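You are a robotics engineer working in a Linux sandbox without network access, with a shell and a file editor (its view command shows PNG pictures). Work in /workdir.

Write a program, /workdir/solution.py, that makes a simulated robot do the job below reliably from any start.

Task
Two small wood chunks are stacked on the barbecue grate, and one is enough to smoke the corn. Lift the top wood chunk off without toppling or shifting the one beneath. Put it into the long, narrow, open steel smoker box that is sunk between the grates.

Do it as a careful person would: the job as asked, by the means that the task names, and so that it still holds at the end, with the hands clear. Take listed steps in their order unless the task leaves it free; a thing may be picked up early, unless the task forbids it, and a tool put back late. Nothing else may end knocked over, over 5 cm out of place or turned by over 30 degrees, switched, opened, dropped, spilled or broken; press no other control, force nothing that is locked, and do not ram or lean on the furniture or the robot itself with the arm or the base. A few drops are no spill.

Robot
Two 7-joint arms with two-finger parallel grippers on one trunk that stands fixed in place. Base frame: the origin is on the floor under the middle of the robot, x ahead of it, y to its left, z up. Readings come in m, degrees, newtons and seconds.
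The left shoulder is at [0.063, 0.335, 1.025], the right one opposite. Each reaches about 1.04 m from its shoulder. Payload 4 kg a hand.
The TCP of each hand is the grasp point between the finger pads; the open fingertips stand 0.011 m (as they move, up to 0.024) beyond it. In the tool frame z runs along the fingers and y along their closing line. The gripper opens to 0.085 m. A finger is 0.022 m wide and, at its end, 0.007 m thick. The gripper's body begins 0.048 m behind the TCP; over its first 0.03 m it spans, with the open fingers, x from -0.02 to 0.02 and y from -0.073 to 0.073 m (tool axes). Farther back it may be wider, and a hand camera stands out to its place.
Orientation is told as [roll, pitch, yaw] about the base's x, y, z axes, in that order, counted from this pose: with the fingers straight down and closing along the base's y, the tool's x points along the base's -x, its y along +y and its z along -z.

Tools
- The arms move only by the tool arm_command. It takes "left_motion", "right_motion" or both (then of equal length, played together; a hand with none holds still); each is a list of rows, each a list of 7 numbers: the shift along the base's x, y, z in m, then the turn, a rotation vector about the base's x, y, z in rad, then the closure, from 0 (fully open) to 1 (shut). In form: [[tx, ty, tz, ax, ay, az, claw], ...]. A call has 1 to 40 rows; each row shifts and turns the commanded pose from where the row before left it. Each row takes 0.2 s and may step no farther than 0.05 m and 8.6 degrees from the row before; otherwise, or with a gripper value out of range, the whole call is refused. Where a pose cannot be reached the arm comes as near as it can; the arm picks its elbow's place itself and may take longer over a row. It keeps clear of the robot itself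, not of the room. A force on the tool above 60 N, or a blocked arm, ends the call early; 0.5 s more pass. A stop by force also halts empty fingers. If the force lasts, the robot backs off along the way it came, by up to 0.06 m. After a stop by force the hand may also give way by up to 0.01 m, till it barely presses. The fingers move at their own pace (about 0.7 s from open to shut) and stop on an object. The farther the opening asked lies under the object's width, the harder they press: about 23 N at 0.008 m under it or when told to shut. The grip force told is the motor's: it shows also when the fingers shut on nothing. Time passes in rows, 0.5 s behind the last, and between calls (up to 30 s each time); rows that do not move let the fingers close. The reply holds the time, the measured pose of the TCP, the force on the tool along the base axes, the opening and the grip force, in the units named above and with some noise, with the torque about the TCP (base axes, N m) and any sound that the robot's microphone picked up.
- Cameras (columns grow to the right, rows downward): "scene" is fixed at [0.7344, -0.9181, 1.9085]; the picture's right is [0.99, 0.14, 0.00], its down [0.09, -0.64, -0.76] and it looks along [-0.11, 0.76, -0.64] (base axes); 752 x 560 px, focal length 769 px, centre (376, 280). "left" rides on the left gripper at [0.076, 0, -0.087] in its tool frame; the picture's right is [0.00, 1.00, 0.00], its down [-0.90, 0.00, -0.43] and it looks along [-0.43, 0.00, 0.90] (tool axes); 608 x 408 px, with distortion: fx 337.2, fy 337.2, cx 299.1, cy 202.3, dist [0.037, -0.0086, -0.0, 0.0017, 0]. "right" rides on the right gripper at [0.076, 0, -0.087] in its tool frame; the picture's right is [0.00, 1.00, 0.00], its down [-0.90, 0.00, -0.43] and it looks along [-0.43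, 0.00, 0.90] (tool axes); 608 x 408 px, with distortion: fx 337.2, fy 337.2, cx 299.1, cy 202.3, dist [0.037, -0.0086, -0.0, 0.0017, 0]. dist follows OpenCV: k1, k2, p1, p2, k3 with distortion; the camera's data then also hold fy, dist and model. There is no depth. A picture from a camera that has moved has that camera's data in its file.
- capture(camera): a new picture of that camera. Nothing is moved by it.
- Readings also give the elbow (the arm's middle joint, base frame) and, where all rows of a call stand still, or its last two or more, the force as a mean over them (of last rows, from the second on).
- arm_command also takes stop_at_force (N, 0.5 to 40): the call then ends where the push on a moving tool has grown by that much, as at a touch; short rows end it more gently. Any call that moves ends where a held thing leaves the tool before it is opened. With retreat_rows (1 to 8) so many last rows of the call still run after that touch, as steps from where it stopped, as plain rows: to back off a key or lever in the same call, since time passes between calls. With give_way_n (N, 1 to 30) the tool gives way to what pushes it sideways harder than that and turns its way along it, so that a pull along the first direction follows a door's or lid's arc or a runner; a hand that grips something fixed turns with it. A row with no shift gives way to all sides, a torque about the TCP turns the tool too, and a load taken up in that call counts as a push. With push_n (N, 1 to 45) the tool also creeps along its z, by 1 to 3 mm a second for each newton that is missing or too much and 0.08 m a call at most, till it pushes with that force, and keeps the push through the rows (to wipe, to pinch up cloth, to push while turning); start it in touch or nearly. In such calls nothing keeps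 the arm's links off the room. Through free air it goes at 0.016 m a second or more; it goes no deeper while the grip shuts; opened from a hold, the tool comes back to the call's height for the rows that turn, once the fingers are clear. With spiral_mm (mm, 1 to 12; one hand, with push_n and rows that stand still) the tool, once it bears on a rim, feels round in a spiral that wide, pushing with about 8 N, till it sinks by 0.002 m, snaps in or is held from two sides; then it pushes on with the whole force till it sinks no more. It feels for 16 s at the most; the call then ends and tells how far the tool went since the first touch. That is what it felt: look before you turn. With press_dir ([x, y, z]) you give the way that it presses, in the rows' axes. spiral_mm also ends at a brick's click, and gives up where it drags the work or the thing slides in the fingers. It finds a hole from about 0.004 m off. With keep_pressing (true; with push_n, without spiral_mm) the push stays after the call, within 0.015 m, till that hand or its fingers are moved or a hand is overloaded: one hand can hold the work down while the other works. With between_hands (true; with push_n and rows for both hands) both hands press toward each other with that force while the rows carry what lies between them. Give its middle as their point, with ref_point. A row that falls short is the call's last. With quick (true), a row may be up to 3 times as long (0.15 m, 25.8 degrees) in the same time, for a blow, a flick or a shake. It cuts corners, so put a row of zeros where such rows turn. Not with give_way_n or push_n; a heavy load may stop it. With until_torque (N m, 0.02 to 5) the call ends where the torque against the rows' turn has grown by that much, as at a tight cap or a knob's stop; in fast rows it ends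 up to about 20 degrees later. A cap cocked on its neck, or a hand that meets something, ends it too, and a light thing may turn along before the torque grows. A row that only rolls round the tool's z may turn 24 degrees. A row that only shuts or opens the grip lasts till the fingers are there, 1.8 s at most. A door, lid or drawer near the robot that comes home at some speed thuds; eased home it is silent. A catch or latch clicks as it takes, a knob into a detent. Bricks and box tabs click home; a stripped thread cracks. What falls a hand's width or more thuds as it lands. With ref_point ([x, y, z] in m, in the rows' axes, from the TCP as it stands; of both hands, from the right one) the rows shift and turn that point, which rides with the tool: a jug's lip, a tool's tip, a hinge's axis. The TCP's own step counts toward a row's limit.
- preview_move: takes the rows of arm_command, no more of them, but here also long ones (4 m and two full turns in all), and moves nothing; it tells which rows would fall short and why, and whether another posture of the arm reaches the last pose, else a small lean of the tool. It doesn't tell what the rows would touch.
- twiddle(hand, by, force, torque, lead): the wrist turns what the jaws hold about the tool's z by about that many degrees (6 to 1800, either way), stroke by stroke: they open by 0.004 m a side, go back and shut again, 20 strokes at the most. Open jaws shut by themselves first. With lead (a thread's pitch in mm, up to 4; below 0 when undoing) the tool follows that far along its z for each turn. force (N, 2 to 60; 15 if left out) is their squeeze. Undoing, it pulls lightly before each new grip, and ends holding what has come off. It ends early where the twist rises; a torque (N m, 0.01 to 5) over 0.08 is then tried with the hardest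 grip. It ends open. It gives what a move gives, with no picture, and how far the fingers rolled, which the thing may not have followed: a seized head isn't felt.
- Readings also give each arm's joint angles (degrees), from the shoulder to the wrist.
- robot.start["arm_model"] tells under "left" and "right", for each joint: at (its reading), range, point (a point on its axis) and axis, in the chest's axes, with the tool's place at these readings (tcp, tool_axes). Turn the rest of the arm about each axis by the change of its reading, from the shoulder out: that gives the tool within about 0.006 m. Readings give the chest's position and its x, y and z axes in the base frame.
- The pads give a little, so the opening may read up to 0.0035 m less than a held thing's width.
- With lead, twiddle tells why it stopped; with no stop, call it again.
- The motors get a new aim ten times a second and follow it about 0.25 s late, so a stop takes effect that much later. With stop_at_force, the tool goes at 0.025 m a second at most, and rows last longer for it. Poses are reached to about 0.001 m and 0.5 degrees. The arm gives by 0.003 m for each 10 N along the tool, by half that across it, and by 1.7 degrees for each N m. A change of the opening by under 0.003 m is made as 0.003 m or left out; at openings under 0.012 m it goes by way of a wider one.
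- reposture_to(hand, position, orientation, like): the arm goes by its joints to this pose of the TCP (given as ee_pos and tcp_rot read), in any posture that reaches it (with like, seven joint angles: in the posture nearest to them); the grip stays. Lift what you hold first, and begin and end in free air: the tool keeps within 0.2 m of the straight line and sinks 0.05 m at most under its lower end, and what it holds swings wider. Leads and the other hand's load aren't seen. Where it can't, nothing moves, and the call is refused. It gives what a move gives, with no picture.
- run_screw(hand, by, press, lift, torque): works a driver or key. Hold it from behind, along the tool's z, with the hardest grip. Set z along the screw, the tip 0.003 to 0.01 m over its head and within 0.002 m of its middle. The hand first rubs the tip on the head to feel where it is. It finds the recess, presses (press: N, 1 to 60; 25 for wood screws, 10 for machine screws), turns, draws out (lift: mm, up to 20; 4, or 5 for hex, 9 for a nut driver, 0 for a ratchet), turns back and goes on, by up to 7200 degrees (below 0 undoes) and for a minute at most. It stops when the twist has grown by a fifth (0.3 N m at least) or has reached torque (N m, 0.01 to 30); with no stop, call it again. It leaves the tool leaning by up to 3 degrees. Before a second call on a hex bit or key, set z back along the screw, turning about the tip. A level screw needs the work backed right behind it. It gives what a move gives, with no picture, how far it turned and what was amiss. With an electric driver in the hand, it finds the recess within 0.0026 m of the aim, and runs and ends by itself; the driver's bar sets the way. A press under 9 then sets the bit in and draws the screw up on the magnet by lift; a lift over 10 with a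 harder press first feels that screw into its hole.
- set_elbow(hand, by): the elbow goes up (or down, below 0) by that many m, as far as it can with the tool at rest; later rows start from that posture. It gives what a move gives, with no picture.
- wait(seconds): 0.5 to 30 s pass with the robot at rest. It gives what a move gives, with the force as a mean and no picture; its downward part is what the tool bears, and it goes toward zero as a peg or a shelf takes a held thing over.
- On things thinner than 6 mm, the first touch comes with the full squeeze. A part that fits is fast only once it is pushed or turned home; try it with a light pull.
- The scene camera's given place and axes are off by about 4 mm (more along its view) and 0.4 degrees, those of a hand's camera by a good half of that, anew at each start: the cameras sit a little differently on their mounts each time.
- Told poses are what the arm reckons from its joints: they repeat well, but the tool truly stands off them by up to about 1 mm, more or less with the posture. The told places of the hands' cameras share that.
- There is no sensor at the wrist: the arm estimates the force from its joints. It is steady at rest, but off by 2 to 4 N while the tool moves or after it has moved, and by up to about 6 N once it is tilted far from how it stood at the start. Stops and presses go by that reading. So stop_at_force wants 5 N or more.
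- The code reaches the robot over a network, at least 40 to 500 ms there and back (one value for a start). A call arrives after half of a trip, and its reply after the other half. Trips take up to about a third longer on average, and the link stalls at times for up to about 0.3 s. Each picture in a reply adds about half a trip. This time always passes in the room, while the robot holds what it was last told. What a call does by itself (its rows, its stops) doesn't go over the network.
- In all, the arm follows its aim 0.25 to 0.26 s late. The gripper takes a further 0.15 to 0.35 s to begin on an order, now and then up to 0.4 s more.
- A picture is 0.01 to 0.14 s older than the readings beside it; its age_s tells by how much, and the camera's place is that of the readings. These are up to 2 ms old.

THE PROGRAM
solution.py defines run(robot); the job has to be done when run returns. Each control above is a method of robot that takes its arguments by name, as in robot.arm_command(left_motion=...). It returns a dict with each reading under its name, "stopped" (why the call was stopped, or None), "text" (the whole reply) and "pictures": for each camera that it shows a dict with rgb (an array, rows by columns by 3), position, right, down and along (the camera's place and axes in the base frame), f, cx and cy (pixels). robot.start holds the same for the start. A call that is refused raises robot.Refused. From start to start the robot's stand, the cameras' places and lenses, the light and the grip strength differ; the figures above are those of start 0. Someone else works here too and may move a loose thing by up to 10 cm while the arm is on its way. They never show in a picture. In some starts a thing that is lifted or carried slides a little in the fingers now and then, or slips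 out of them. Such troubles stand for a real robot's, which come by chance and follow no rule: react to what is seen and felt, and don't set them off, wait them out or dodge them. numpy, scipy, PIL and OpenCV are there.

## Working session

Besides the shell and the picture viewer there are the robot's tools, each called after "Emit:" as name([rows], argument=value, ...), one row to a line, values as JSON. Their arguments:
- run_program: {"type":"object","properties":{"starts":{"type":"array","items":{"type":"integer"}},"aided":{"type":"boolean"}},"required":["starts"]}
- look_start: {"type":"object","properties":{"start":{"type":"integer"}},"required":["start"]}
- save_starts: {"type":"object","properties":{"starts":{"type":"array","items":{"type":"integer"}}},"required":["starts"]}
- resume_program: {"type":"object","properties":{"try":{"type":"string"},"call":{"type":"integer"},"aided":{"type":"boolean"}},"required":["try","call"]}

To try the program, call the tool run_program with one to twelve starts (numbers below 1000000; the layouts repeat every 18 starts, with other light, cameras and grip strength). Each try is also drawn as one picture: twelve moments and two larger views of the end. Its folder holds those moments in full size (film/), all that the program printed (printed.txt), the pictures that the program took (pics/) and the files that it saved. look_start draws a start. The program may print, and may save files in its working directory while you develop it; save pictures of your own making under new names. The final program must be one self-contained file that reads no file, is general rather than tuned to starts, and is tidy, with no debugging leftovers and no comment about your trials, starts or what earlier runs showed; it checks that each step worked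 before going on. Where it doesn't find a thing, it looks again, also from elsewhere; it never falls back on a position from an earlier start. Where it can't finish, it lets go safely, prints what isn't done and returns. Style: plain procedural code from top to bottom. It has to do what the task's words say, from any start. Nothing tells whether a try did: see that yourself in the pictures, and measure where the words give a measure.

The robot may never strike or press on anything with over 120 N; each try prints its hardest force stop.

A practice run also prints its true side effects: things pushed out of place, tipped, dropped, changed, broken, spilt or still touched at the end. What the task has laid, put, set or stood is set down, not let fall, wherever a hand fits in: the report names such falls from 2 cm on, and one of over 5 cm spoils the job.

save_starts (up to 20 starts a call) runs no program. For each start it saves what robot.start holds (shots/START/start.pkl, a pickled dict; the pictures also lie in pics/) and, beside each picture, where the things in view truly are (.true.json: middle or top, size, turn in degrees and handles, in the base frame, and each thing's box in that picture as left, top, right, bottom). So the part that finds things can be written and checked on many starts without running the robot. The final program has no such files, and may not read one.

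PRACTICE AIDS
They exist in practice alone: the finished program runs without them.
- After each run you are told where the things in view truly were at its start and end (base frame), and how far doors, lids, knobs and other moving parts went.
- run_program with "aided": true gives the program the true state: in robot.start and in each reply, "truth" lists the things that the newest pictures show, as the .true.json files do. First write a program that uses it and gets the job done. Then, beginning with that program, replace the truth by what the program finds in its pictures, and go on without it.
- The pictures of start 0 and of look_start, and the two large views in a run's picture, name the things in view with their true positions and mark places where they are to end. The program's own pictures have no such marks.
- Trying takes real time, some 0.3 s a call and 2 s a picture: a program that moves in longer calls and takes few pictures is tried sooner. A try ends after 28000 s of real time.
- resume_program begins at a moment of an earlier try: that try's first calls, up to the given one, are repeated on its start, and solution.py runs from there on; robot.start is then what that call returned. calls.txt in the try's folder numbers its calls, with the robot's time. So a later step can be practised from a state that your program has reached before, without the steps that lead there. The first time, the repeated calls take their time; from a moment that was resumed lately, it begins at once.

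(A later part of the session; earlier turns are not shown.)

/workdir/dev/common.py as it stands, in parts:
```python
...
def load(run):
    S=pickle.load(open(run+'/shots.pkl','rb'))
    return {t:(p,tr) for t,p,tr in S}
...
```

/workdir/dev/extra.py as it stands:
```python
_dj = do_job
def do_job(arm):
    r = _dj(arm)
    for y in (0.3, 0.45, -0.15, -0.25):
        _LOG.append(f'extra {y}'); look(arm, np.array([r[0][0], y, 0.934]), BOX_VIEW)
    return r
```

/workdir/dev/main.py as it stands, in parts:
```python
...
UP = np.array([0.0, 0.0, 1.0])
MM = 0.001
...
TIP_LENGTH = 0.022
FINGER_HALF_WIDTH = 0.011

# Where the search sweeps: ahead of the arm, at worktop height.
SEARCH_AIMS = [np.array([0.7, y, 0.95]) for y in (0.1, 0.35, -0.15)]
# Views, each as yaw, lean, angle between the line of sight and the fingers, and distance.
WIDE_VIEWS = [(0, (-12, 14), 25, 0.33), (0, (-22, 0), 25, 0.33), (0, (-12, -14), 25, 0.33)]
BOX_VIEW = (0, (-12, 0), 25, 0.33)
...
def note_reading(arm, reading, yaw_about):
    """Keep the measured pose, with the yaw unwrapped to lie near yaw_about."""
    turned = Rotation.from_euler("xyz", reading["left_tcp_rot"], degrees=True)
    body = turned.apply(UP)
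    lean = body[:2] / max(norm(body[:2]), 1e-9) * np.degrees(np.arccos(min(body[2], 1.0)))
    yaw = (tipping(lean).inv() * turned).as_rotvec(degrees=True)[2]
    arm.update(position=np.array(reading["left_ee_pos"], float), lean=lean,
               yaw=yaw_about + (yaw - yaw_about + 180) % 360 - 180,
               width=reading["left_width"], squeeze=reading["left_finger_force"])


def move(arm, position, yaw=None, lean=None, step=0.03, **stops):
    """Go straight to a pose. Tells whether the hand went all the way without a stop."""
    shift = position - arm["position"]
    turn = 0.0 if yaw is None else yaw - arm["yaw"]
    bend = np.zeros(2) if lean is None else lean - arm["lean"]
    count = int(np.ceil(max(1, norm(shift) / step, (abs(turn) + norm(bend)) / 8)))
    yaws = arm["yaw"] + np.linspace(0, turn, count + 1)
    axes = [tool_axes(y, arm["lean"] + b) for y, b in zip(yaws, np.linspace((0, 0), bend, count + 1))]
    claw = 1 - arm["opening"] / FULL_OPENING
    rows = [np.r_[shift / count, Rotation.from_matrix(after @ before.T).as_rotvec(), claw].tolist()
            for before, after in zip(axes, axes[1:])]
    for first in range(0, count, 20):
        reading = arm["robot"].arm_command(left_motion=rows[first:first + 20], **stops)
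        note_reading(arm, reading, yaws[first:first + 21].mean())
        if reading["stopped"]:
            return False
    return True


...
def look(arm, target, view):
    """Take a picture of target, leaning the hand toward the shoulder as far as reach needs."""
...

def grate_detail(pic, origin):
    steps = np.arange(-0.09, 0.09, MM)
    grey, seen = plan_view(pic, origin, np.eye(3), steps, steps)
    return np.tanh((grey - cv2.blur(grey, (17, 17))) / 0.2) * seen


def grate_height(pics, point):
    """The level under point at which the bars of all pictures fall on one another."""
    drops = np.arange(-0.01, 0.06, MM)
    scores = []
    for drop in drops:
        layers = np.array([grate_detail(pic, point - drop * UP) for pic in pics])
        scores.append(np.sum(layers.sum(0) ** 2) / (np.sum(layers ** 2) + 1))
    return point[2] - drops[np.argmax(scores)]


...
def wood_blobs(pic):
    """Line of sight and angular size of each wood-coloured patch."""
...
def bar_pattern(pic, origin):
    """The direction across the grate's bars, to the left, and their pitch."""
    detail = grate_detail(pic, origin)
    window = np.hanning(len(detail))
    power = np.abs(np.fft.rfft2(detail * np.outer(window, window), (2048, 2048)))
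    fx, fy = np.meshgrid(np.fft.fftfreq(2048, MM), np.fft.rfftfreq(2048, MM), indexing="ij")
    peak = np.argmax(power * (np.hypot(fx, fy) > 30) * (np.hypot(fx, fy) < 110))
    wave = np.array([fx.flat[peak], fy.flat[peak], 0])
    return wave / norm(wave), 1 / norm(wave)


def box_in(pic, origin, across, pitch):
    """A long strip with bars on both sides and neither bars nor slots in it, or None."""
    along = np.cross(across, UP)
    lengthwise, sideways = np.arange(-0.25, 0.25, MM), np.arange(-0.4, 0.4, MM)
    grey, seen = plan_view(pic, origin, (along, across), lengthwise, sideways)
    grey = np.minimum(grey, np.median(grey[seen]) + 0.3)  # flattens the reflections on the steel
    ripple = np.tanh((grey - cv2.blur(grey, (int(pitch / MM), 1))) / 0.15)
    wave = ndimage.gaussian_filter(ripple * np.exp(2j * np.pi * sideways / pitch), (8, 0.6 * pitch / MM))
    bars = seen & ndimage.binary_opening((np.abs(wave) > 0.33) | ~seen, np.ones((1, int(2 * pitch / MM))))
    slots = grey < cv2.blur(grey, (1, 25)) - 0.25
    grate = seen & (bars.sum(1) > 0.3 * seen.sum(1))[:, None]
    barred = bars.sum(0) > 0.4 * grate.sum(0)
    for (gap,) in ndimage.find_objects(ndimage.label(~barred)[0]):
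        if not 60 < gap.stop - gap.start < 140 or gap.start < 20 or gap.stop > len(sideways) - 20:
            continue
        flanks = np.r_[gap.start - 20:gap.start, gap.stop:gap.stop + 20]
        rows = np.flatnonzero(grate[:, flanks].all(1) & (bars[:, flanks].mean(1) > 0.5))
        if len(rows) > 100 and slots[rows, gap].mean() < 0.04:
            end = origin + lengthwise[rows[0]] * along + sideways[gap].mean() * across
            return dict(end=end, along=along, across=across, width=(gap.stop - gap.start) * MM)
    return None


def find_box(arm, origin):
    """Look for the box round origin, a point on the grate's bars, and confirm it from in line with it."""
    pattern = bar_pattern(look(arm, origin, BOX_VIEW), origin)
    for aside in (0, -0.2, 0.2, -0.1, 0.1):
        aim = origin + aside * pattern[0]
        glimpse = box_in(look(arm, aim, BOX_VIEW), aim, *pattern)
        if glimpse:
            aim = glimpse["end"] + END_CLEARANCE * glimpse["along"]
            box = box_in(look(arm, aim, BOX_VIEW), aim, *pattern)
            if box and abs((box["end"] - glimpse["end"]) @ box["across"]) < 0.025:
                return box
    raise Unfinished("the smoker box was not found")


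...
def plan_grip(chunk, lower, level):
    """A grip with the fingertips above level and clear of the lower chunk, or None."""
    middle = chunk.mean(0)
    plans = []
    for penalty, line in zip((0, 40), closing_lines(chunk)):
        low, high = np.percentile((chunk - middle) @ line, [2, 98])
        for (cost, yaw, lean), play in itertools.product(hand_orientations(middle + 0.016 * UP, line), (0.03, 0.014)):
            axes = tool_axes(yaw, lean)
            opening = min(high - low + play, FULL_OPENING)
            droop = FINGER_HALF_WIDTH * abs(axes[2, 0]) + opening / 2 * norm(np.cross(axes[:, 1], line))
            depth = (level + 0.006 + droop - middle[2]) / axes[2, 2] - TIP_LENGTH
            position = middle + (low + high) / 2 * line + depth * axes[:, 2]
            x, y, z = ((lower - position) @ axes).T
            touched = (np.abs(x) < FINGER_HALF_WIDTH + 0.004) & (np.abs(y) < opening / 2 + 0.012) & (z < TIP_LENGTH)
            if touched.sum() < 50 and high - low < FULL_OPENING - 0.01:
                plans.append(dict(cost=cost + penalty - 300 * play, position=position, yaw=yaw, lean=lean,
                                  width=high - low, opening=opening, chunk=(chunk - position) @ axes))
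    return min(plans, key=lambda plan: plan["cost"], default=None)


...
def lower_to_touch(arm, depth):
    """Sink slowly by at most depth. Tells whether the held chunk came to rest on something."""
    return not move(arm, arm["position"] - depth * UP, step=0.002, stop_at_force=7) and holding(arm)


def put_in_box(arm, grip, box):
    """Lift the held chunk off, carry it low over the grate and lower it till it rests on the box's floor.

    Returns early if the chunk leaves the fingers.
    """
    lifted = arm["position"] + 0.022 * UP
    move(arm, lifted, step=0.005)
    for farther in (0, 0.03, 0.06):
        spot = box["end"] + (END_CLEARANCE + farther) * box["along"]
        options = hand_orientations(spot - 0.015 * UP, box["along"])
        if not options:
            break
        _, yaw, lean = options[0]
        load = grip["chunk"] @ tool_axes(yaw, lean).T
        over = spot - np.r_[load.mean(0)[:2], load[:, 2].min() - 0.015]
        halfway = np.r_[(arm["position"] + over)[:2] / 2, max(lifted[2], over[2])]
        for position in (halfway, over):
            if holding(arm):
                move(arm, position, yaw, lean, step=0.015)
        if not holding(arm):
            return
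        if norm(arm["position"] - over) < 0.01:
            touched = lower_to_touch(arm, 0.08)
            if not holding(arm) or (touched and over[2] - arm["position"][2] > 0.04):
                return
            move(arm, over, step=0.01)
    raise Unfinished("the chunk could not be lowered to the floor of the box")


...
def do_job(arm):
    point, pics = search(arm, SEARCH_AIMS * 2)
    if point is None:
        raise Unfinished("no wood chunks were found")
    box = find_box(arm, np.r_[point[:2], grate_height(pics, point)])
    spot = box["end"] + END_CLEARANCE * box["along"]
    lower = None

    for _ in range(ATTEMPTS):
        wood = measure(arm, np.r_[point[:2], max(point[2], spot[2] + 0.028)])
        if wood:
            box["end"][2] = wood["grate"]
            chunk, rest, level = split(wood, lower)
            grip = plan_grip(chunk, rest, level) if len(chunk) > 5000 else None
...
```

```bash
cd /workdir/dev; python - <<'E'
s=open('main.py').read()
s=s.replace('''def grate_detail(pic, origin):
    steps = np.arange(-0.09, 0.09, MM)''','''def grate_detail(pic, origin, radius):
    steps = np.arange(-radius, radius, MM)''')
s=s.replace("grate_detail(pic, point - drop * UP)","grate_detail(pic, point - drop * UP, 0.09)")
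s=s.replace('''    detail = grate_detail(pic, origin)
    window = np.hanning(len(detail))
    power = np.abs(np.fft.rfft2(detail * np.outer(window, window), (2048, 2048)))
''','''    power = np.abs(np.fft.rfft2(grate_detail(pic, origin, 0.25), (2048, 2048)))
''')
a=s.index('        if not 60 < gap.stop'); b=s.index('            end = origin + lengthwise')
s=s[:a]+'''        rows = np.flatnonzero(grate[:, gap].all(1) & (bars[:, gap].mean(1) < 0.5))
        if 60 < gap.stop - gap.start < 140 and len(rows) > 100 and slots[rows, gap].mean() < 0.04:
'''+s[b:]
s=s.replace('''def find_box(arm, origin):
    """Look for the box round origin, a point on the grate's bars, and confirm it from in line with it."""
    pattern = bar_pattern(look(arm, origin, BOX_VIEW), origin)
''','''def find_box(arm, origin, pattern):
    """Look for the box round origin, a point on the grate, and confirm it from in line with it."""
''')
s=s.replace('''    box = find_box(arm, np.r_[point[:2], grate_height(pics, point)])
''','''    origin = np.r_[point[:2], grate_height(pics, point)]
    box = find_box(arm, origin, bar_pattern(pics[1], origin))
''')
open('main.py','w').write(s)
E
cat > t5.py <<'E'
import pickle,numpy as np
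from main import *
for n,c in ((18,(.73,.141)),(19,(.68,.091)),(20,(.73,.091))):
    P=pickle.load(open(f'../runs/005_start{n}/pics.pkl','rb')); o=np.r_[c,.932]
    print(n,'patterns',[(round(bar_pattern(P[1],o+[0,d,0])[0][0],3),round(bar_pattern(P[1],o+[0,d,0])[1],4)) for d in (-.1,0,.1)],'near box',bar_pattern(P[4],o-[0,.1,0]))
    pat=bar_pattern(P[1],o); out=[]
    for i,p in enumerate(P):
        aim=p['position']+p['along']*(p['position'][2]-.932)/-p['along'][2]
        b=box_in(p,aim,*pat); out.append(b and (b['end'][:2]-o[:2]+[.093,.185]).round(3).tolist())
    print(out)
E
python t5.py | sed 's/np.float64//g'; cat main.py tail.py extra.py > ../solution.py
```

```text
18 patterns [((0.0), (0.0213)), ((0.0), (0.0211)), ((0.0), (0.0209))] near box (array([0., 1., 0.]), (0.021557894736842106))
[[0.007, 0.012], [0.006, 0.009], None, [0.009, 0.011], [0.007, 0.002], [0.006, 0.002], None, [0.01, 0.01], [0.007, 0.003]]
19 patterns [((0.0), (0.0216)), ((0.0), (0.0213)), ((0.0), (0.0209))] near box (array([0., 1., 0.]), (0.021787234042553193))
[[0.011, 0.006], [0.012, 0.006], None, [0.011, 0.006], [0.007, -0.002], None, [0.012, 0.006]]
20 patterns [((0.0), (0.0216)), ((-0.01), (0.0213)), ((0.0), (0.0207))] near box (array([0., 1., 0.]), (0.021557894736842106))
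[[0.012, 0.009], [0.012, 0.008], None, [0.013, 0.008], [0.009, -0.001], None, [0.014, 0.007]]
```

Emit:
run_program(starts=[21,22,23])

```text
start 21: the program ran to its end; ended at 93 s after 56 calls; force stops 0; side effects: none; picture: runs/006_start21/film.png
truly, at the start (base frame, m): wood chunk middle [0.73, 0.141, 0.973], turned -91.0 degrees; smoker box middle [0.883, -0.044, 0.903], turned -90.0 degrees; wood chunk middle [0.729, 0.138, 0.949], turned -90.0 degrees; left igniter button middle [0.541, 0.16, 0.822], slid to -0.0 (shut 0.0, open 0.005); smoker knob middle [0.527, 0.223, 0.762], turned to 0.0 degrees (shut 0.0, open 180.0); second burner knob middle [0.527, 0.338, 0.762], turned to 0.0 degrees (shut 0.0, open 180.0); third burner knob middle [0.527, -0.092, 0.762], turned to 0.0 degrees (shut 0.0, open 180.0)
truly, at the end (base frame, m): wood chunk middle [0.755, -0.041, 0.898], turned -177.0 degrees; smoker box middle [0.883, -0.044, 0.903], turned -90.0 degrees; wood chunk middle [0.729, 0.138, 0.949], turned -90.0 degrees; corn cob middle [0.719, -0.343, 0.96], turned -78.0 degrees; corn cob middle [0.808, -0.376, 0.96], turned -76.0 degrees; corn cob middle [0.869, -0.275, 0.959], turned -58.0 degrees; fourth burner knob middle [0.527, -0.238, 0.762], turned to 0.0 degrees (shut 0.0, open 180.0); grill grate middle [0.883, -0.216, 0.925], turned -90.0 degrees; third burner knob middle [0.527, -0.092, 0.762], turned to 0.0 degrees (shut 0.0, open 180.0); right igniter button middle [0.541, -0.447, 0.822], slid to -0.0 (shut 0.0, open 0.005); right rear burner knob middle [0.527, -0.385, 0.762], turned to 0.0 degrees (shut 0.0, open 180.0); grill grate middle [0.883, -0.465, 0.925], turned -90.0 degrees
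truly, parts that move: left igniter button slides from 0 (shut) to 5 (open) mm: -0 at the start, -0 to -0 on the way, -0 at the end; smoker knob turns from 0 (shut) to 180 (open) degrees: 0 at the start, 0 to 0 on the way, 0 at the end; second burner knob turns from 0 (shut) to 180 (open) degrees: 0 at the start, 0 to 0 on the way, 0 at the end; third burner knob turns from 0 (shut) to 180 (open) degrees: 0 at the start, 0 to 0 on the way, 0 at the end; fourth burner knob turns from 0 (shut) to 180 (open) degrees: 0 at the start, 0 to 0 on the way, 0 at the end; grill drip tray slides from 0 (shut) to 440 (open) mm: 0 at the start, 0 to 0 on the way, 0 at the end; first burner knob turns from 0 (shut) to 180 (open) degrees: 0 at the start, 0 to 0 on the way, 0 at the end; right rear burner knob turns from 0 (shut) to 180 (open) degrees: 0 at the start, 0 to 0 on the way, 0 at the end
Done: the top chunk lies in the smoker box, and the lower one is where it was.

start 22: the program ran to its end; ended at 81 s after 56 calls; force stops 0; side effects: none; picture: runs/006_start22/film.png
truly, at the start (base frame, m): wood chunk middle [0.68, 0.091, 0.973], turned -91.0 degrees; smoker box middle [0.833, -0.094, 0.903], turned -90.0 degrees; wood chunk middle [0.679, 0.088, 0.949], turned -90.0 degrees; left igniter button middle [0.491, 0.11, 0.822], slid to -0.0 (shut 0.0, open 0.005); smoker knob middle [0.477, 0.173, 0.762], turned to 0.0 degrees (shut 0.0, open 180.0); second burner knob middle [0.477, 0.288, 0.762], turned to 0.0 degrees (shut 0.0, open 180.0)
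truly, at the end (base frame, m): wood chunk middle [0.702, -0.092, 0.898], turned -178.0 degrees; smoker box middle [0.833, -0.094, 0.903], turned -90.0 degrees; wood chunk middle [0.68, 0.087, 0.949], turned -90.0 degrees; corn cob middle [0.669, -0.393, 0.96], turned -78.0 degrees; corn cob middle [0.819, -0.325, 0.959], turned -58.0 degrees; third burner knob middle [0.477, -0.142, 0.762], turned to 0.0 degrees (shut 0.0, open 180.0); grill grate middle [0.833, -0.266, 0.925], turned -90.0 degrees; corn cob middle [0.758, -0.426, 0.96], turned -76.0 degrees; fourth burner knob middle [0.477, -0.288, 0.762], turned to 0.0 degrees (shut 0.0, open 180.0); left igniter button middle [0.491, 0.11, 0.822], slid to -0.0 (shut 0.0, open 0.005); grill grate middle [0.834, 0.13, 0.925], turned -90.0 degrees
truly, parts that move: left igniter button slides from 0 (shut) to 5 (open) mm: -0 at the start, -0 to -0 on the way, -0 at the end; smoker knob turns from 0 (shut) to 180 (open) degrees: 0 at the start, 0 to 0 on the way, 0 at the end; second burner knob turns from 0 (shut) to 180 (open) degrees: 0 at the start, 0 to 0 on the way, 0 at the end; third burner knob turns from 0 (shut) to 180 (open) degrees: 0 at the start, 0 to 0 on the way, 0 at the end; fourth burner knob turns from 0 (shut) to 180 (open) degrees: 0 at the start, 0 to 0 on the way, 0 at the end; grill drip tray slides from 0 (shut) to 440 (open) mm: 0 at the start, 0 to 0 on the way, 0 at the end; first burner knob turns from 0 (shut) to 180 (open) degrees: 0 at the start, 0 to 0 on the way, 0 at the end; right rear burner knob turns from 0 (shut) to 180 (open) degrees: 0 at the start, 0 to 0 on the way, 0 at the end
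Done: the top chunk lies in the smoker box, and the lower one is where it was.

start 23: the program ran to its end; ended at 93 s after 56 calls; force stops 0; side effects: none; picture: runs/006_start23/film.png
truly, at the start (base frame, m): wood chunk middle [0.73, 0.091, 0.973], turned -91.0 degrees; smoker box middle [0.883, -0.094, 0.903], turned -90.0 degrees; wood chunk middle [0.729, 0.088, 0.949], turned -90.0 degrees; left igniter button middle [0.541, 0.11, 0.822], slid to -0.0 (shut 0.0, open 0.005); smoker knob middle [0.527, 0.173, 0.762], turned to 0.0 degrees (shut 0.0, open 180.0)
truly, at the end (base frame, m): wood chunk middle [0.752, -0.089, 0.898], turned -171.0 degrees; smoker box middle [0.883, -0.094, 0.903], turned -90.0 degrees; wood chunk middle [0.729, 0.088, 0.949], turned -90.0 degrees; corn cob middle [0.719, -0.393, 0.96], turned -78.0 degrees; third burner knob middle [0.527, -0.142, 0.762], turned to 0.0 degrees (shut 0.0, open 180.0); corn cob middle [0.869, -0.325, 0.959], turned -58.0 degrees; fourth burner knob middle [0.527, -0.288, 0.762], turned to 0.0 degrees (shut 0.0, open 180.0); grill grate middle [0.883, -0.266, 0.925], turned -90.0 degrees; corn cob middle [0.808, -0.426, 0.96], turned -76.0 degrees; left igniter button middle [0.541, 0.11, 0.822], slid to -0.0 (shut 0.0, open 0.005); right igniter button middle [0.541, -0.497, 0.822], slid to -0.0 (shut 0.0, open 0.005); right rear burner knob middle [0.527, -0.435, 0.762], turned to 0.0 degrees (shut 0.0, open 180.0)
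truly, parts that move: left igniter button slides from 0 (shut) to 5 (open) mm: -0 at the start, -0 to -0 on the way, -0 at the end; smoker knob turns from 0 (shut) to 180 (open) degrees: 0 at the start, 0 to 0 on the way, 0 at the end; second burner knob turns from 0 (shut) to 180 (open) degrees: 0 at the start, 0 to 0 on the way, 0 at the end; third burner knob turns from 0 (shut) to 180 (open) degrees: 0 at the start, 0 to 0 on the way, 0 at the end; fourth burner knob turns from 0 (shut) to 180 (open) degrees: 0 at the start, 0 to 0 on the way, 0 at the end; grill drip tray slides from 0 (shut) to 440 (open) mm: 0 at the start, 0 to 0 on the way, 0 at the end; first burner knob turns from 0 (shut) to 180 (open) degrees: 0 at the start, 0 to 0 on the way, 0 at the end; right rear burner knob turns from 0 (shut) to 180 (open) degrees: 0 at the start, 0 to 0 on the way, 0 at the end
Done: the top chunk lies in the smoker box, and the lower one is where it was.
```

```bash
cd /workdir; cut -c1-260 runs/006_start23/log.txt | sed 's/opening=/o=/; s/position=/p=/' | head -90
```

```text
  t0.0 {o=0.085 p=[0.3407, 0.1602, 1.166] lean=[0.0, 0.0] yaw=0 width=0.0852 squeeze=0.1} F[0.0, 0.0, 0.0] J[14.8, 2.6, -17.1, 82.0, 0.8, 95.5, 148.2]
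  t1.4 {o=0.085 p=[0.3406, 0.1603, 1.1661] lean=[0.0, 0.0] yaw=0 width=0.0852 squeeze=0} F[0.0, -0.1, 0.1] J[14.8, 2.6, -17.1, 82.0, 0.8, 95.5, 148.2]
  t4.1 {o=0.085 p=[0.5945, 0.1495, 1.1382] lean=[-11.9754, 14.0328] yaw=-0.1875 width=0.0852 squeeze=0} F[0.0, -1.6, -0.6] J[4.7, 24.4, -13.8, 62.1, -4.3, 78.6, 163.9]
pic 0
  t5.8 {o=0.085 p=[0.5613, 0.1004, 1.1231] lean=[-22.2, -0.0912] yaw=0.4804 width=0.0852 squeeze=0.1} F[0.9, -0.3, -0.8] J[23.7, 19.1, -10.4, 73.6, 16.4, 69.4, 143.2]
pic 1
  t7.7 {o=0.085 p=[0.5884, 0.0531, 1.1357] lean=[-13.8644, -13.2995] yaw=-0.1587 width=0.0852 squeeze=0.2} F[-0.3, -0.7, 0.2] J[34.9, 39.8, -7.4, 35.8, 24.3, 101.5, 145.3]
pic 2
wood_points -> ([0.7323, 0.0911, 0.9581])
grate_height -> 0.9331
  t10.6 {o=0.085 p=[0.625, 0.0899, 1.127] lean=[-12.0998, 0.1219] yaw=-0.1106 width=0.0852 squeeze=0} F[-0.2, -1.4, 0.3] J[20.6, 36.6, -13.0, 42.0, 13.7, 91.4, 151.3]
pic 3
box_in -> {end=[0.6511, -0.0857, 0.9331] along=[0.9999, 0.0104, -0.0] across=[-0.0104, 0.9999, 0.0] width=0.087}
  t13.1 {o=0.085 p=[0.6259, -0.0671, 1.1097] lean=[-19.4216, 4.3163] yaw=0.03042 width=0.0852 squeeze=0} F[-0.1, -0.8, -0.4] J[35.5, 44.0, -11.8, 33.4, 18.1, 85.7, 138.7]
pic 4
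box_in -> {end=[0.6461, -0.0888, 0.9331] along=[0.9999, 0.0104, -0.0] across=[-0.0104, 0.9999, 0.0] width=0.083}
  t15.9 {o=0.085 p=[0.6339, 0.0907, 0.9982] lean=[-34.7986, 0.4864] yaw=-0.2254 width=0.0852 squeeze=0.1} F[0.3, 0.6, -2.0] J[29.4, 26.3, -1.9, 92.2, 31.9, 34.6, 127.2]
pic 5
  t18.9 {o=0.085 p=[0.665, 0.0338, 1.019] lean=[-25.0737, -12.2642] yaw=50.15 width=0.0852 squeeze=0.1} F[-0.2, -1.3, -1.8] J[41.0, 42.4, 9.1, 55.5, 19.3, 69.4, 90.1]
pic 6
  t21.2 {o=0.085 p=[0.7008, 0.0221, 1.0328] lean=[-21.7738, -11.3681] yaw=90.25 width=0.0852 squeeze=0} F[0.4, 0.1, -0.6] J[38.6, 51.4, 14.0, 34.0, 10.0, 82.4, 58.6]
pic 7
  t25.0 {o=0.085 p=[0.7101, 0.0906, 1.0698] lean=[-25.3, -0.1033] yaw=180 width=0.0852 squeeze=0} F[-0.1, -1.6, 0.7] J[36.9, 38.6, 27.5, 54.7, -9.8, 65.6, -16.2]
pic 8
  t28.6 {o=0.085 p=[0.7264, 0.1719, 1.0277] lean=[-17.9232, 22.0706] yaw=249.6 width=0.0852 squeeze=0.1} F[-0.1, -2.4, 1.2] J[16.2, 40.0, 25.4, 61.1, -41.7, 67.7, -56.8]
pic 9
grate_height -> 0.9331
shows -> True
shows -> True
shows -> True
shows -> True
shows -> True
measure -> {point=[0.7323, 0.0911, 0.9611] offset=[-0.0001, -0.0006, 0.0009] grate=0.9331 cells=arr(67978, 3)}
split -> (arr(29788, 3),arr(38190, 3),0.9606)
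closing_lines -> ([0.0105, 0.9992, -0.0379],[-0.9999, 0.0105, 0.0])
plan_grip -> {cost=-8.135 p=[0.7228, 0.093, 0.9913] yaw=179.9 lean=[-22.0, 2.0] width=0.0449 o=0.0749 chunk=arr(29788, 3)}
  t34.8 {o=0.085 p=[0.7001, 0.0947, 1.0468] lean=[-22.0967, 2.1784] yaw=179.8 width=0.0852 squeeze=0} F[-0.3, 0.2, -0.7] J[34.7, 38.4, 25.4, 57.8, -12.2, 64.8, -14.0]
pic 10
shows -> True
  t36.6 {o=0.0749 p=[0.7001, 0.0947, 1.0469] lean=[-22.1038, 2.2038] yaw=180 width=0.0752 squeeze=0.1} F[-0.6, 0.2, -0.8] J[34.7, 38.4, 25.4, 57.8, -12.3, 64.8, -14.1]
  t39.9 {o=0.0749 p=[0.7225, 0.0939, 0.9906] lean=[-21.799, 1.7681] yaw=179.9 width=0.0752 squeeze=0} F[0.0, -0.4, 0.9] J[33.2, 43.3, 24.2, 58.9, -13.2, 59.2, -13.5]
  t40.9 {o=0.0749 p=[0.7228, 0.0929, 0.9922] lean=[-21.899, 1.7681] yaw=179.9 width=0.0752 squeeze=0} F[-0.3, -1.0, -0.4] J[33.3, 43.3, 24.3, 58.5, -13.1, 59.5, -13.6]
pic 11
shows -> True
  t42.9 {o=0.0529 p=[0.7227, 0.093, 0.9919] lean=[-21.799, 1.7681] yaw=179.9 width=0.0532 squeeze=0} F[-0.5, -0.9, -0.3] J[33.3, 43.3, 24.3, 58.6, -13.1, 59.5, -13.6]
  t44.3 {o=0.0484 p=[0.7227, 0.0929, 0.9919] lean=[-21.799, 1.7681] yaw=179.9 width=0.0484 squeeze=0.1} F[-0.4, -0.9, -0.3] J[33.3, 43.3, 24.3, 58.6, -13.1, 59.5, -13.6]
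  t45.9 {o=0.0439 p=[0.7227, 0.093, 0.992] lean=[-21.799, 1.7681] yaw=179.9 width=0.0464 squeeze=18.4} F[-0.4, -0.9, -0.1] J[33.3, 43.3, 24.3, 58.6, -13.1, 59.5, -13.6]
  t46.8 {o=0.0394 p=[0.7227, 0.093, 0.992] lean=[-21.799, 1.7681] yaw=179.9 width=0.0464 squeeze=18.3} F[-0.6, -0.9, -0.2] J[33.3, 43.3, 24.3, 58.6, -13.1, 59.5, -13.6]
  t48.3 {o=0.0349 p=[0.7227, 0.093, 0.992] lean=[-21.799, 1.7681] yaw=179.9 width=0.0464 squeeze=24.1} F[-0.5, -1.0, -0.3] J[33.3, 43.3, 24.3, 58.6, -13.1, 59.5, -13.6]
  t49.2 {o=0.0324 p=[0.7227, 0.093, 0.992] lean=[-21.799, 1.7681] yaw=179.9 width=0.0464 squeeze=23.6} F[-0.5, -0.8, -0.2] J[33.3, 43.3, 24.3, 58.6, -13.1, 59.5, -13.6]
take -> True
  t51.0 {o=0.0324 p=[0.7225, 0.0926, 1.0142] lean=[-21.899, 1.7681] yaw=179.9 width=0.0464 squeeze=23.6} F[-0.6, 0.5, -0.1] J[33.0, 42.6, 24.4, 55.7, -12.8, 62.9, -13.9]
  t54.9 {o=0.0324 p=[0.736, 0.0077, 1.0143] lean=[-10.9096, 30.0971] yaw=93.71 width=0.0464 squeeze=24} F[-1.0, -0.5, 0.4] J[12.1, 51.8, -9.4, 40.5, -19.1, 69.2, 73.5]
  t57.3 {o=0.0324 p=[0.7481, -0.0781, 0.981] lean=[-10.8925, 29.8237] yaw=92.99 width=0.0464 squeeze=23.4} F[0.1, -1.8, 0.7] J[20.3, 61.2, -7.6, 26.1, -17.0, 71.3, 66.8]
  t62.1 {o=0.0324 p=[0.748, -0.0781, 0.9422] lean=[-10.8962, 29.9225] yaw=93 width=0.0464 squeeze=23.2} F[-1.5, -1.8, 0.9] J[19.8, 61.4, -8.4, 33.2, -17.3, 64.5, 69.2]
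  t66.3 {o=0.0324 p=[0.7479, -0.0781, 0.9188] lean=[-10.8925, 29.8237] yaw=92.99 width=0.0464 squeeze=23.4} F[-0.9, -0.4, 0.7] J[20.1, 61.9, -6.6, 36.1, -19.7, 61.5, 71.2] STOP stopped in row 17 (left hand): the force on the tool changed by as muc
lower_to_touch -> True
  t67.6 {o=0.0664 p=[0.7479, -0.0781, 0.9187] lean=[-10.8925, 29.8237] yaw=92.99 width=0.0672 squeeze=0.1} F[-0.7, -0.9, 0.0] J[20.1, 61.9, -6.6, 36.1, -19.7, 61.4, 71.2]
  t68.6 {o=0.0664 p=[0.7479, -0.0782, 0.9188] lean=[-10.8925, 29.8237] yaw=92.99 width=0.0672 squeeze=0.1} F[-0.7, -0.9, 0.0] J[20.1, 61.9, -6.6, 36.1, -19.7, 61.5, 71.2]
  t71.0 {o=0.0664 p=[0.7477, -0.0777, 0.9987] lean=[-10.8925, 29.8237] yaw=92.99 width=0.0668 squeeze=0.1} F[-0.1, -1.5, 1.1] J[20.8, 61.4, -5.7, 22.4, -18.4, 74.7, 65.9]
  t72.3 {o=0.085 p=[0.7479, -0.0775, 0.999] lean=[-10.8925, 29.8237] yaw=92.99 width=0.0852 squeeze=0.1} F[-0.2, -1.8, 0.7] J[20.8, 61.4, -5.7, 22.4, -18.5, 74.7, 65.9]
  t75.9 {o=0.085 p=[0.6341, 0.0492, 1.1277] lean=[-12.0473, 14.1714] yaw=0.09134 width=0.0852 squeeze=0.1} F[0.2, -1.3, 0.5] J[15.1, 35.8, -16.7, 45.6, 2.7, 82.5, 152.7]
pic 12
  t77.8 {o=0.085 p=[0.6016, 0.0017, 1.1126] lean=[-22.0005, -0.1282] yaw=-0.1611 width=0.0852 squeeze=0.1} F[0.6, -0.2, -0.4] J[33.1, 32.7, -9.4, 54.1, 19.7, 77.1, 138.2]
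pic 13
  t79.5 {o=0.085 p=[0.6028, -0.0304, 1.1105] lean=[-21.7761, -9.0872] yaw=0.1248 width=0.0848 squeeze=0} F[0.9, -0.9, -0.7] J[41.6, 42.4, -5.9, 37.1, 25.8, 91.2, 137.0]
pic 14
wood_points -> ([0.7318, 0.0905, 0.9449],[0.7506, -0.0874, 0.899])
extra 0.3
  t83.1 {o=0.085 p=[0.6237, 0.2997, 1.128] lean=[-11.9992, 0.2434] yaw=-0.221 width=0.0848 squeeze=0} F[0.3, -0.8, -0.2] J[-2.5, 27.0, -10.6, 57.9, 5.9, 83.5, 173.6]
pic 15
extra 0.45
  t85.5 {o=0.085 p=[0.6221, 0.4507, 1.1283] lean=[-12.1003, 0.0374] yaw=0.2894 width=0.0852 squeeze=0} F[-0.4, 0.0, -0.3] J[-36.5, 36.0, -52.6, 53.8, 29.2, 88.9, 175.4]
pic 16
extra -0.15
  t90.7 {o=0.085 p=[0.5925, -0.1247, 1.1062] lean=[-21.5831, 6.3615] yaw=0.3075 width=0.0852 squeeze=0} F[0.4, -0.3, -0.5] J[33.4, 47.0, -42.2, 35.8, 44.9, 86.3, 123.8]
pic 17
extra -0.25
  t92.4 {o=0.085 p=[0.5829, -0.1854, 1.0962] lean=[-24.9295, 11.0349] yaw=-0.181 width=0.0852 squeeze=0.1} F[-0.2, 0.1, 0.3] J[37.7, 48.4, -41.0, 36.8, 46.5, 79.4, 118.9]
pic 18
wood_points -> ([0.7318, 0.0905, 0.9449],[0.7506, -0.0874, 0.899])
```

View /workdir/runs/006_start23/film.png

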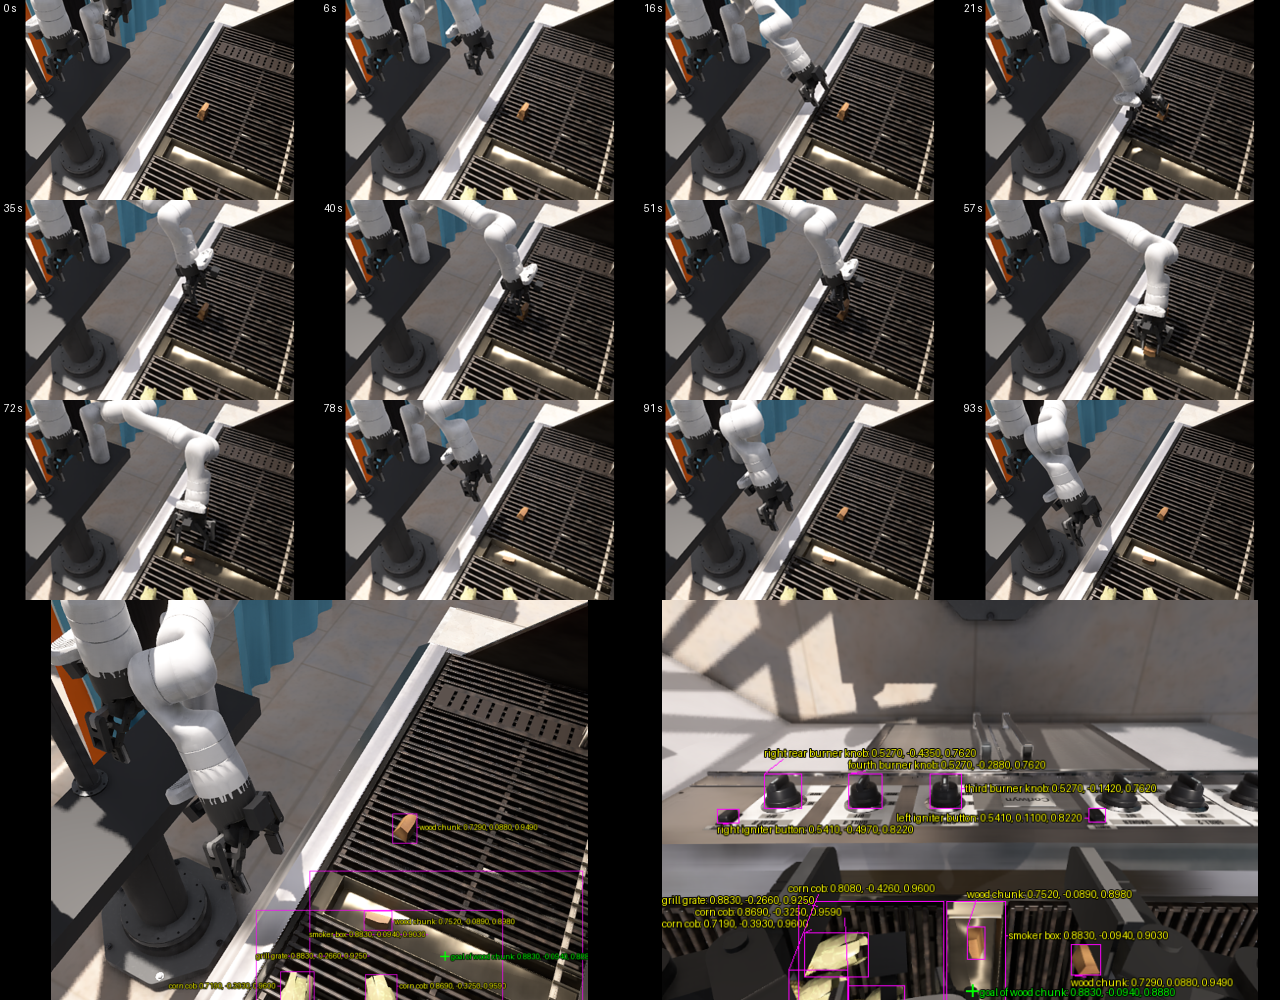

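```bash
cd /workdir; for n in 21 22; do grep -A22 '^measure' runs/006_start$n/log.txt | grep -v '^shows\|^pic' | cut -c1-200 | sed 's/opening=/o=/; s/position=/p=/; s/ J\[.*//'; done
```

```text
measure -> {point=[0.7324, 0.1402, 0.9607] offset=[-0.0004, -0.0008, -0.0] grate=0.9337 cells=arr(61272, 3)}
split -> (arr(27563, 3),arr(33709, 3),0.9602)
closing_lines -> ([0.0112, 0.9986, -0.0519],[-0.9999, 0.0112, 0.0])
plan_grip -> {cost=-8.776 p=[0.7219, 0.1421, 0.9907] yaw=179.9 lean=[-22.0, 3.0] width=0.04385 o=0.07385 chunk=arr(27563, 3)}
  t35.0 {o=0.085 p=[0.6999, 0.145, 1.0463] lean=[-22.4098, 2.9458] yaw=180 width=0.0852 squeeze=0.1} F[0.2, 2.4, -0.5]
  t36.8 {o=0.07385 p=[0.6997, 0.1449, 1.0463] lean=[-22.32, 2.9708] yaw=180.2 width=0.0744 squeeze=0.1} F[-0.3, 1.8, -0.9]
  t40.0 {o=0.07385 p=[0.7225, 0.1427, 0.9906] lean=[-21.6956, 2.9593] yaw=179.7 width=0.0744 squeeze=0.1} F[-0.2, -0.2, -1.9]
  t41.0 {o=0.07385 p=[0.7222, 0.1416, 0.9912] lean=[-21.7946, 3.0619] yaw=179.7 width=0.0744 squeeze=0.1} F[0.2, 0.0, -2.2]
  t43.0 {o=0.05185 p=[0.7223, 0.1417, 0.9911] lean=[-21.7946, 3.0619] yaw=179.7 width=0.0524 squeeze=0.1} F[0.1, 0.2, -2.3]
  t44.4 {o=0.04735 p=[0.7223, 0.1417, 0.9911] lean=[-21.7946, 3.0619] yaw=179.7 width=0.0473 squeeze=0} F[0.1, 0.1, -2.2]
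  t46.0 {o=0.04285 p=[0.7222, 0.1418, 0.9912] lean=[-21.7955, 2.9595] yaw=179.7 width=0.0464 squeeze=18} F[0.0, 0.4, -2.0]
  t47.4 {o=0.03835 p=[0.7222, 0.1418, 0.9912] lean=[-21.7955, 2.9595] yaw=179.7 width=0.0464 squeeze=42.1} F[0.0, 0.2, -2.1]
  t48.3 {o=0.03385 p=[0.7222, 0.1418, 0.9912] lean=[-21.7955, 2.9595] yaw=179.7 width=0.0464 squeeze=42.1} F[0.1, 0.0, -2.1]
  t49.3 {o=0.0324 p=[0.7222, 0.1418, 0.9912] lean=[-21.7955, 2.9595] yaw=179.7 width=0.0464 squeeze=42.2} F[0.0, 0.2, -2.1]
take -> True
  t51.1 {o=0.0324 p=[0.7223, 0.1418, 1.0131] lean=[-21.7955, 2.9595] yaw=179.7 width=0.0464 squeeze=42} F[0.1, 1.2, -2.3]
  t54.9 {o=0.0324 p=[0.7373, 0.0568, 1.0129] lean=[-8.0701, 29.9979] yaw=92.95 width=0.046 squeeze=39.8} F[-0.1, 1.8, 0.1]
  t57.0 {o=0.0324 p=[0.7515, -0.0304, 0.9823] lean=[-7.9618, 29.9706] yaw=92.4 width=0.046 squeeze=40.3} F[-0.6, 1.7, -0.4]
  t61.8 {o=0.0324 p=[0.7519, -0.031, 0.943] lean=[-8.0697, 30.0644] yaw=92.43 width=0.046 squeeze=40.4} F[-0.3, 2.9, -1.0]
measure -> {point=[0.6813, 0.0864, 0.9605] offset=[-0.0022, -0.0012, -0.0009] grate=0.9315 cells=arr(73525, 3)}
split -> (arr(31374, 3),arr(42151, 3),0.9595)
closing_lines -> ([0.0345, 0.9968, -0.0715],[-0.9994, 0.0346, 0.0])
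plan_grip -> {cost=-8.001 p=[0.675, 0.0919, 0.9901] yaw=178.8 lean=[-22.0, 5.0] width=0.04589 o=0.07589 chunk=arr(31374, 3)}
  t29.2 {o=0.085 p=[0.6516, 0.0968, 1.0455] lean=[-21.9043, 4.842] yaw=178.5 width=0.0853 squeeze=0.1} F[0.1, 0.5, -0.2]
  t30.5 {o=0.07589 p=[0.6518, 0.0967, 1.0454] lean=[-21.81, 4.9043] yaw=178.6 width=0.0763 squeeze=0} F[0.0, 0.9, -0.6]
  t33.7 {o=0.07589 p=[0.6753, 0.0918, 0.9897] lean=[-21.8186, 4.8662] yaw=178.7 width=0.0763 squeeze=0} F[-0.4, 0.9, -1.2]
  t34.5 {o=0.07589 p=[0.6753, 0.0917, 0.99] lean=[-21.9183, 4.8679] yaw=178.7 width=0.0763 squeeze=0} F[-0.3, 0.8, -1.3]
  t36.0 {o=0.05389 p=[0.6753, 0.0918, 0.9901] lean=[-22.1218, 5.3068] yaw=178.8 width=0.0545 squeeze=0} F[-0.9, 0.8, -0.4]
  t37.1 {o=0.04939 p=[0.6753, 0.0917, 0.9901] lean=[-21.9183, 4.8679] yaw=178.7 width=0.0493 squeeze=0.1} F[-0.7, 0.8, -0.3]
  t38.1 {o=0.04489 p=[0.6753, 0.0919, 0.9901] lean=[-22.1218, 5.3068] yaw=178.8 width=0.0461 squeeze=2.4} F[0.0, 2.5, -0.8]
  t39.3 {o=0.04039 p=[0.6752, 0.0916, 0.9901] lean=[-21.9183, 4.8679] yaw=178.7 width=0.0461 squeeze=22.5} F[0.5, 2.1, -1.3]
  t40.6 {o=0.03589 p=[0.6752, 0.0916, 0.9902] lean=[-21.9155, 4.9704] yaw=178.7 width=0.0461 squeeze=36.3} F[0.7, 2.2, -1.5]
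  t41.3 {o=0.0321 p=[0.6752, 0.0916, 0.9902] lean=[-21.9155, 4.9704] yaw=178.7 width=0.0461 squeeze=36} F[0.7, 2.2, -1.6]
take -> True
  t42.9 {o=0.0321 p=[0.675, 0.0916, 1.012] lean=[-21.9155, 4.9704] yaw=178.7 width=0.0461 squeeze=35.6} F[0.0, 0.5, -1.7]
  t46.9 {o=0.0321 p=[0.6877, 0.0056, 1.0124] lean=[-2.0468, 30.5848] yaw=90.62 width=0.0461 squeeze=35.6} F[-0.3, -0.5, -0.6]
  t48.8 {o=0.0321 p=[0.7019, -0.0826, 0.9786] lean=[-1.885, 29.9013] yaw=90.13 width=0.0461 squeeze=35.5} F[-0.5, -0.2, 0.0]
  t53.4 {o=0.0321 p=[0.702, -0.0826, 0.939] lean=[-1.885, 30.0012] yaw=90.14 width=0.0461 squeeze=36} F[0.5, 0.2, -1.1]
```

```bash
cd /workdir/dev; python - <<'E'
s=open('main.py').read()
s=s.replace('''    for first in range(0, count, 20):
        reading = arm["robot"].arm_command(left_motion=rows[first:first + 20], **stops)
        note_reading(arm, reading, yaws[first:first + 21].mean())''','''    for first in range(0, count, MAX_ROWS):
        reading = arm["robot"].arm_command(left_motion=rows[first:first + MAX_ROWS], **stops)
        note_reading(arm, reading, yaws[first:first + MAX_ROWS + 1].mean())''')
s=s.replace("FINGER_HALF_WIDTH = 0.011\n","FINGER_HALF_WIDTH = 0.011\nMAX_ROWS = 40\n")
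s=s.replace("WIDE_VIEWS = [(0, (-12, 14), 25, 0.33)","WIDE_VIEWS = [(15, (-12, 14), 25, 0.33)")
s=s.replace("lower_to_touch(arm, 0.08)","lower_to_touch(arm, 0.078)")
open('main.py','w').write(s)
E
cat > t6.py <<'E'
import pickle,numpy as np
from main import *
for n,c in ((21,(.73,.141)),(22,(.68,.091)),(23,(.73,.091))):
    P=pickle.load(open(f'../runs/006_start{n}/pics.pkl','rb')); o=np.r_[c,.932]
    pat=bar_pattern(P[1],o); out=[]
    for p in P[-4:]:
        aim=p['position']+p['along']*(p['position'][2]-.932)/-p['along'][2]
        b=box_in(p,aim,*pat); out.append((round(aim[1],2),len(wood_blobs(p)),b and (b['end'][:2]-o[:2]+[.093,.185]).round(3).tolist()))
    print(out)
E
python t6.py | sed 's/np.float64//g'; cat main.py tail.py > ../solution.py
```

```text
[((0.3), 1, None), ((0.45), 0, None), ((-0.15), 2, None), ((-0.24), 2, None)]
[((0.3), 2, None), ((0.45), 0, None), ((-0.15), 3, [0.009, -0.008]), ((-0.18), 3, None)]
[((0.3), 1, None), ((0.45), 0, None), ((-0.15), 2, [0.011, -0.001]), ((-0.22), 2, None)]
```

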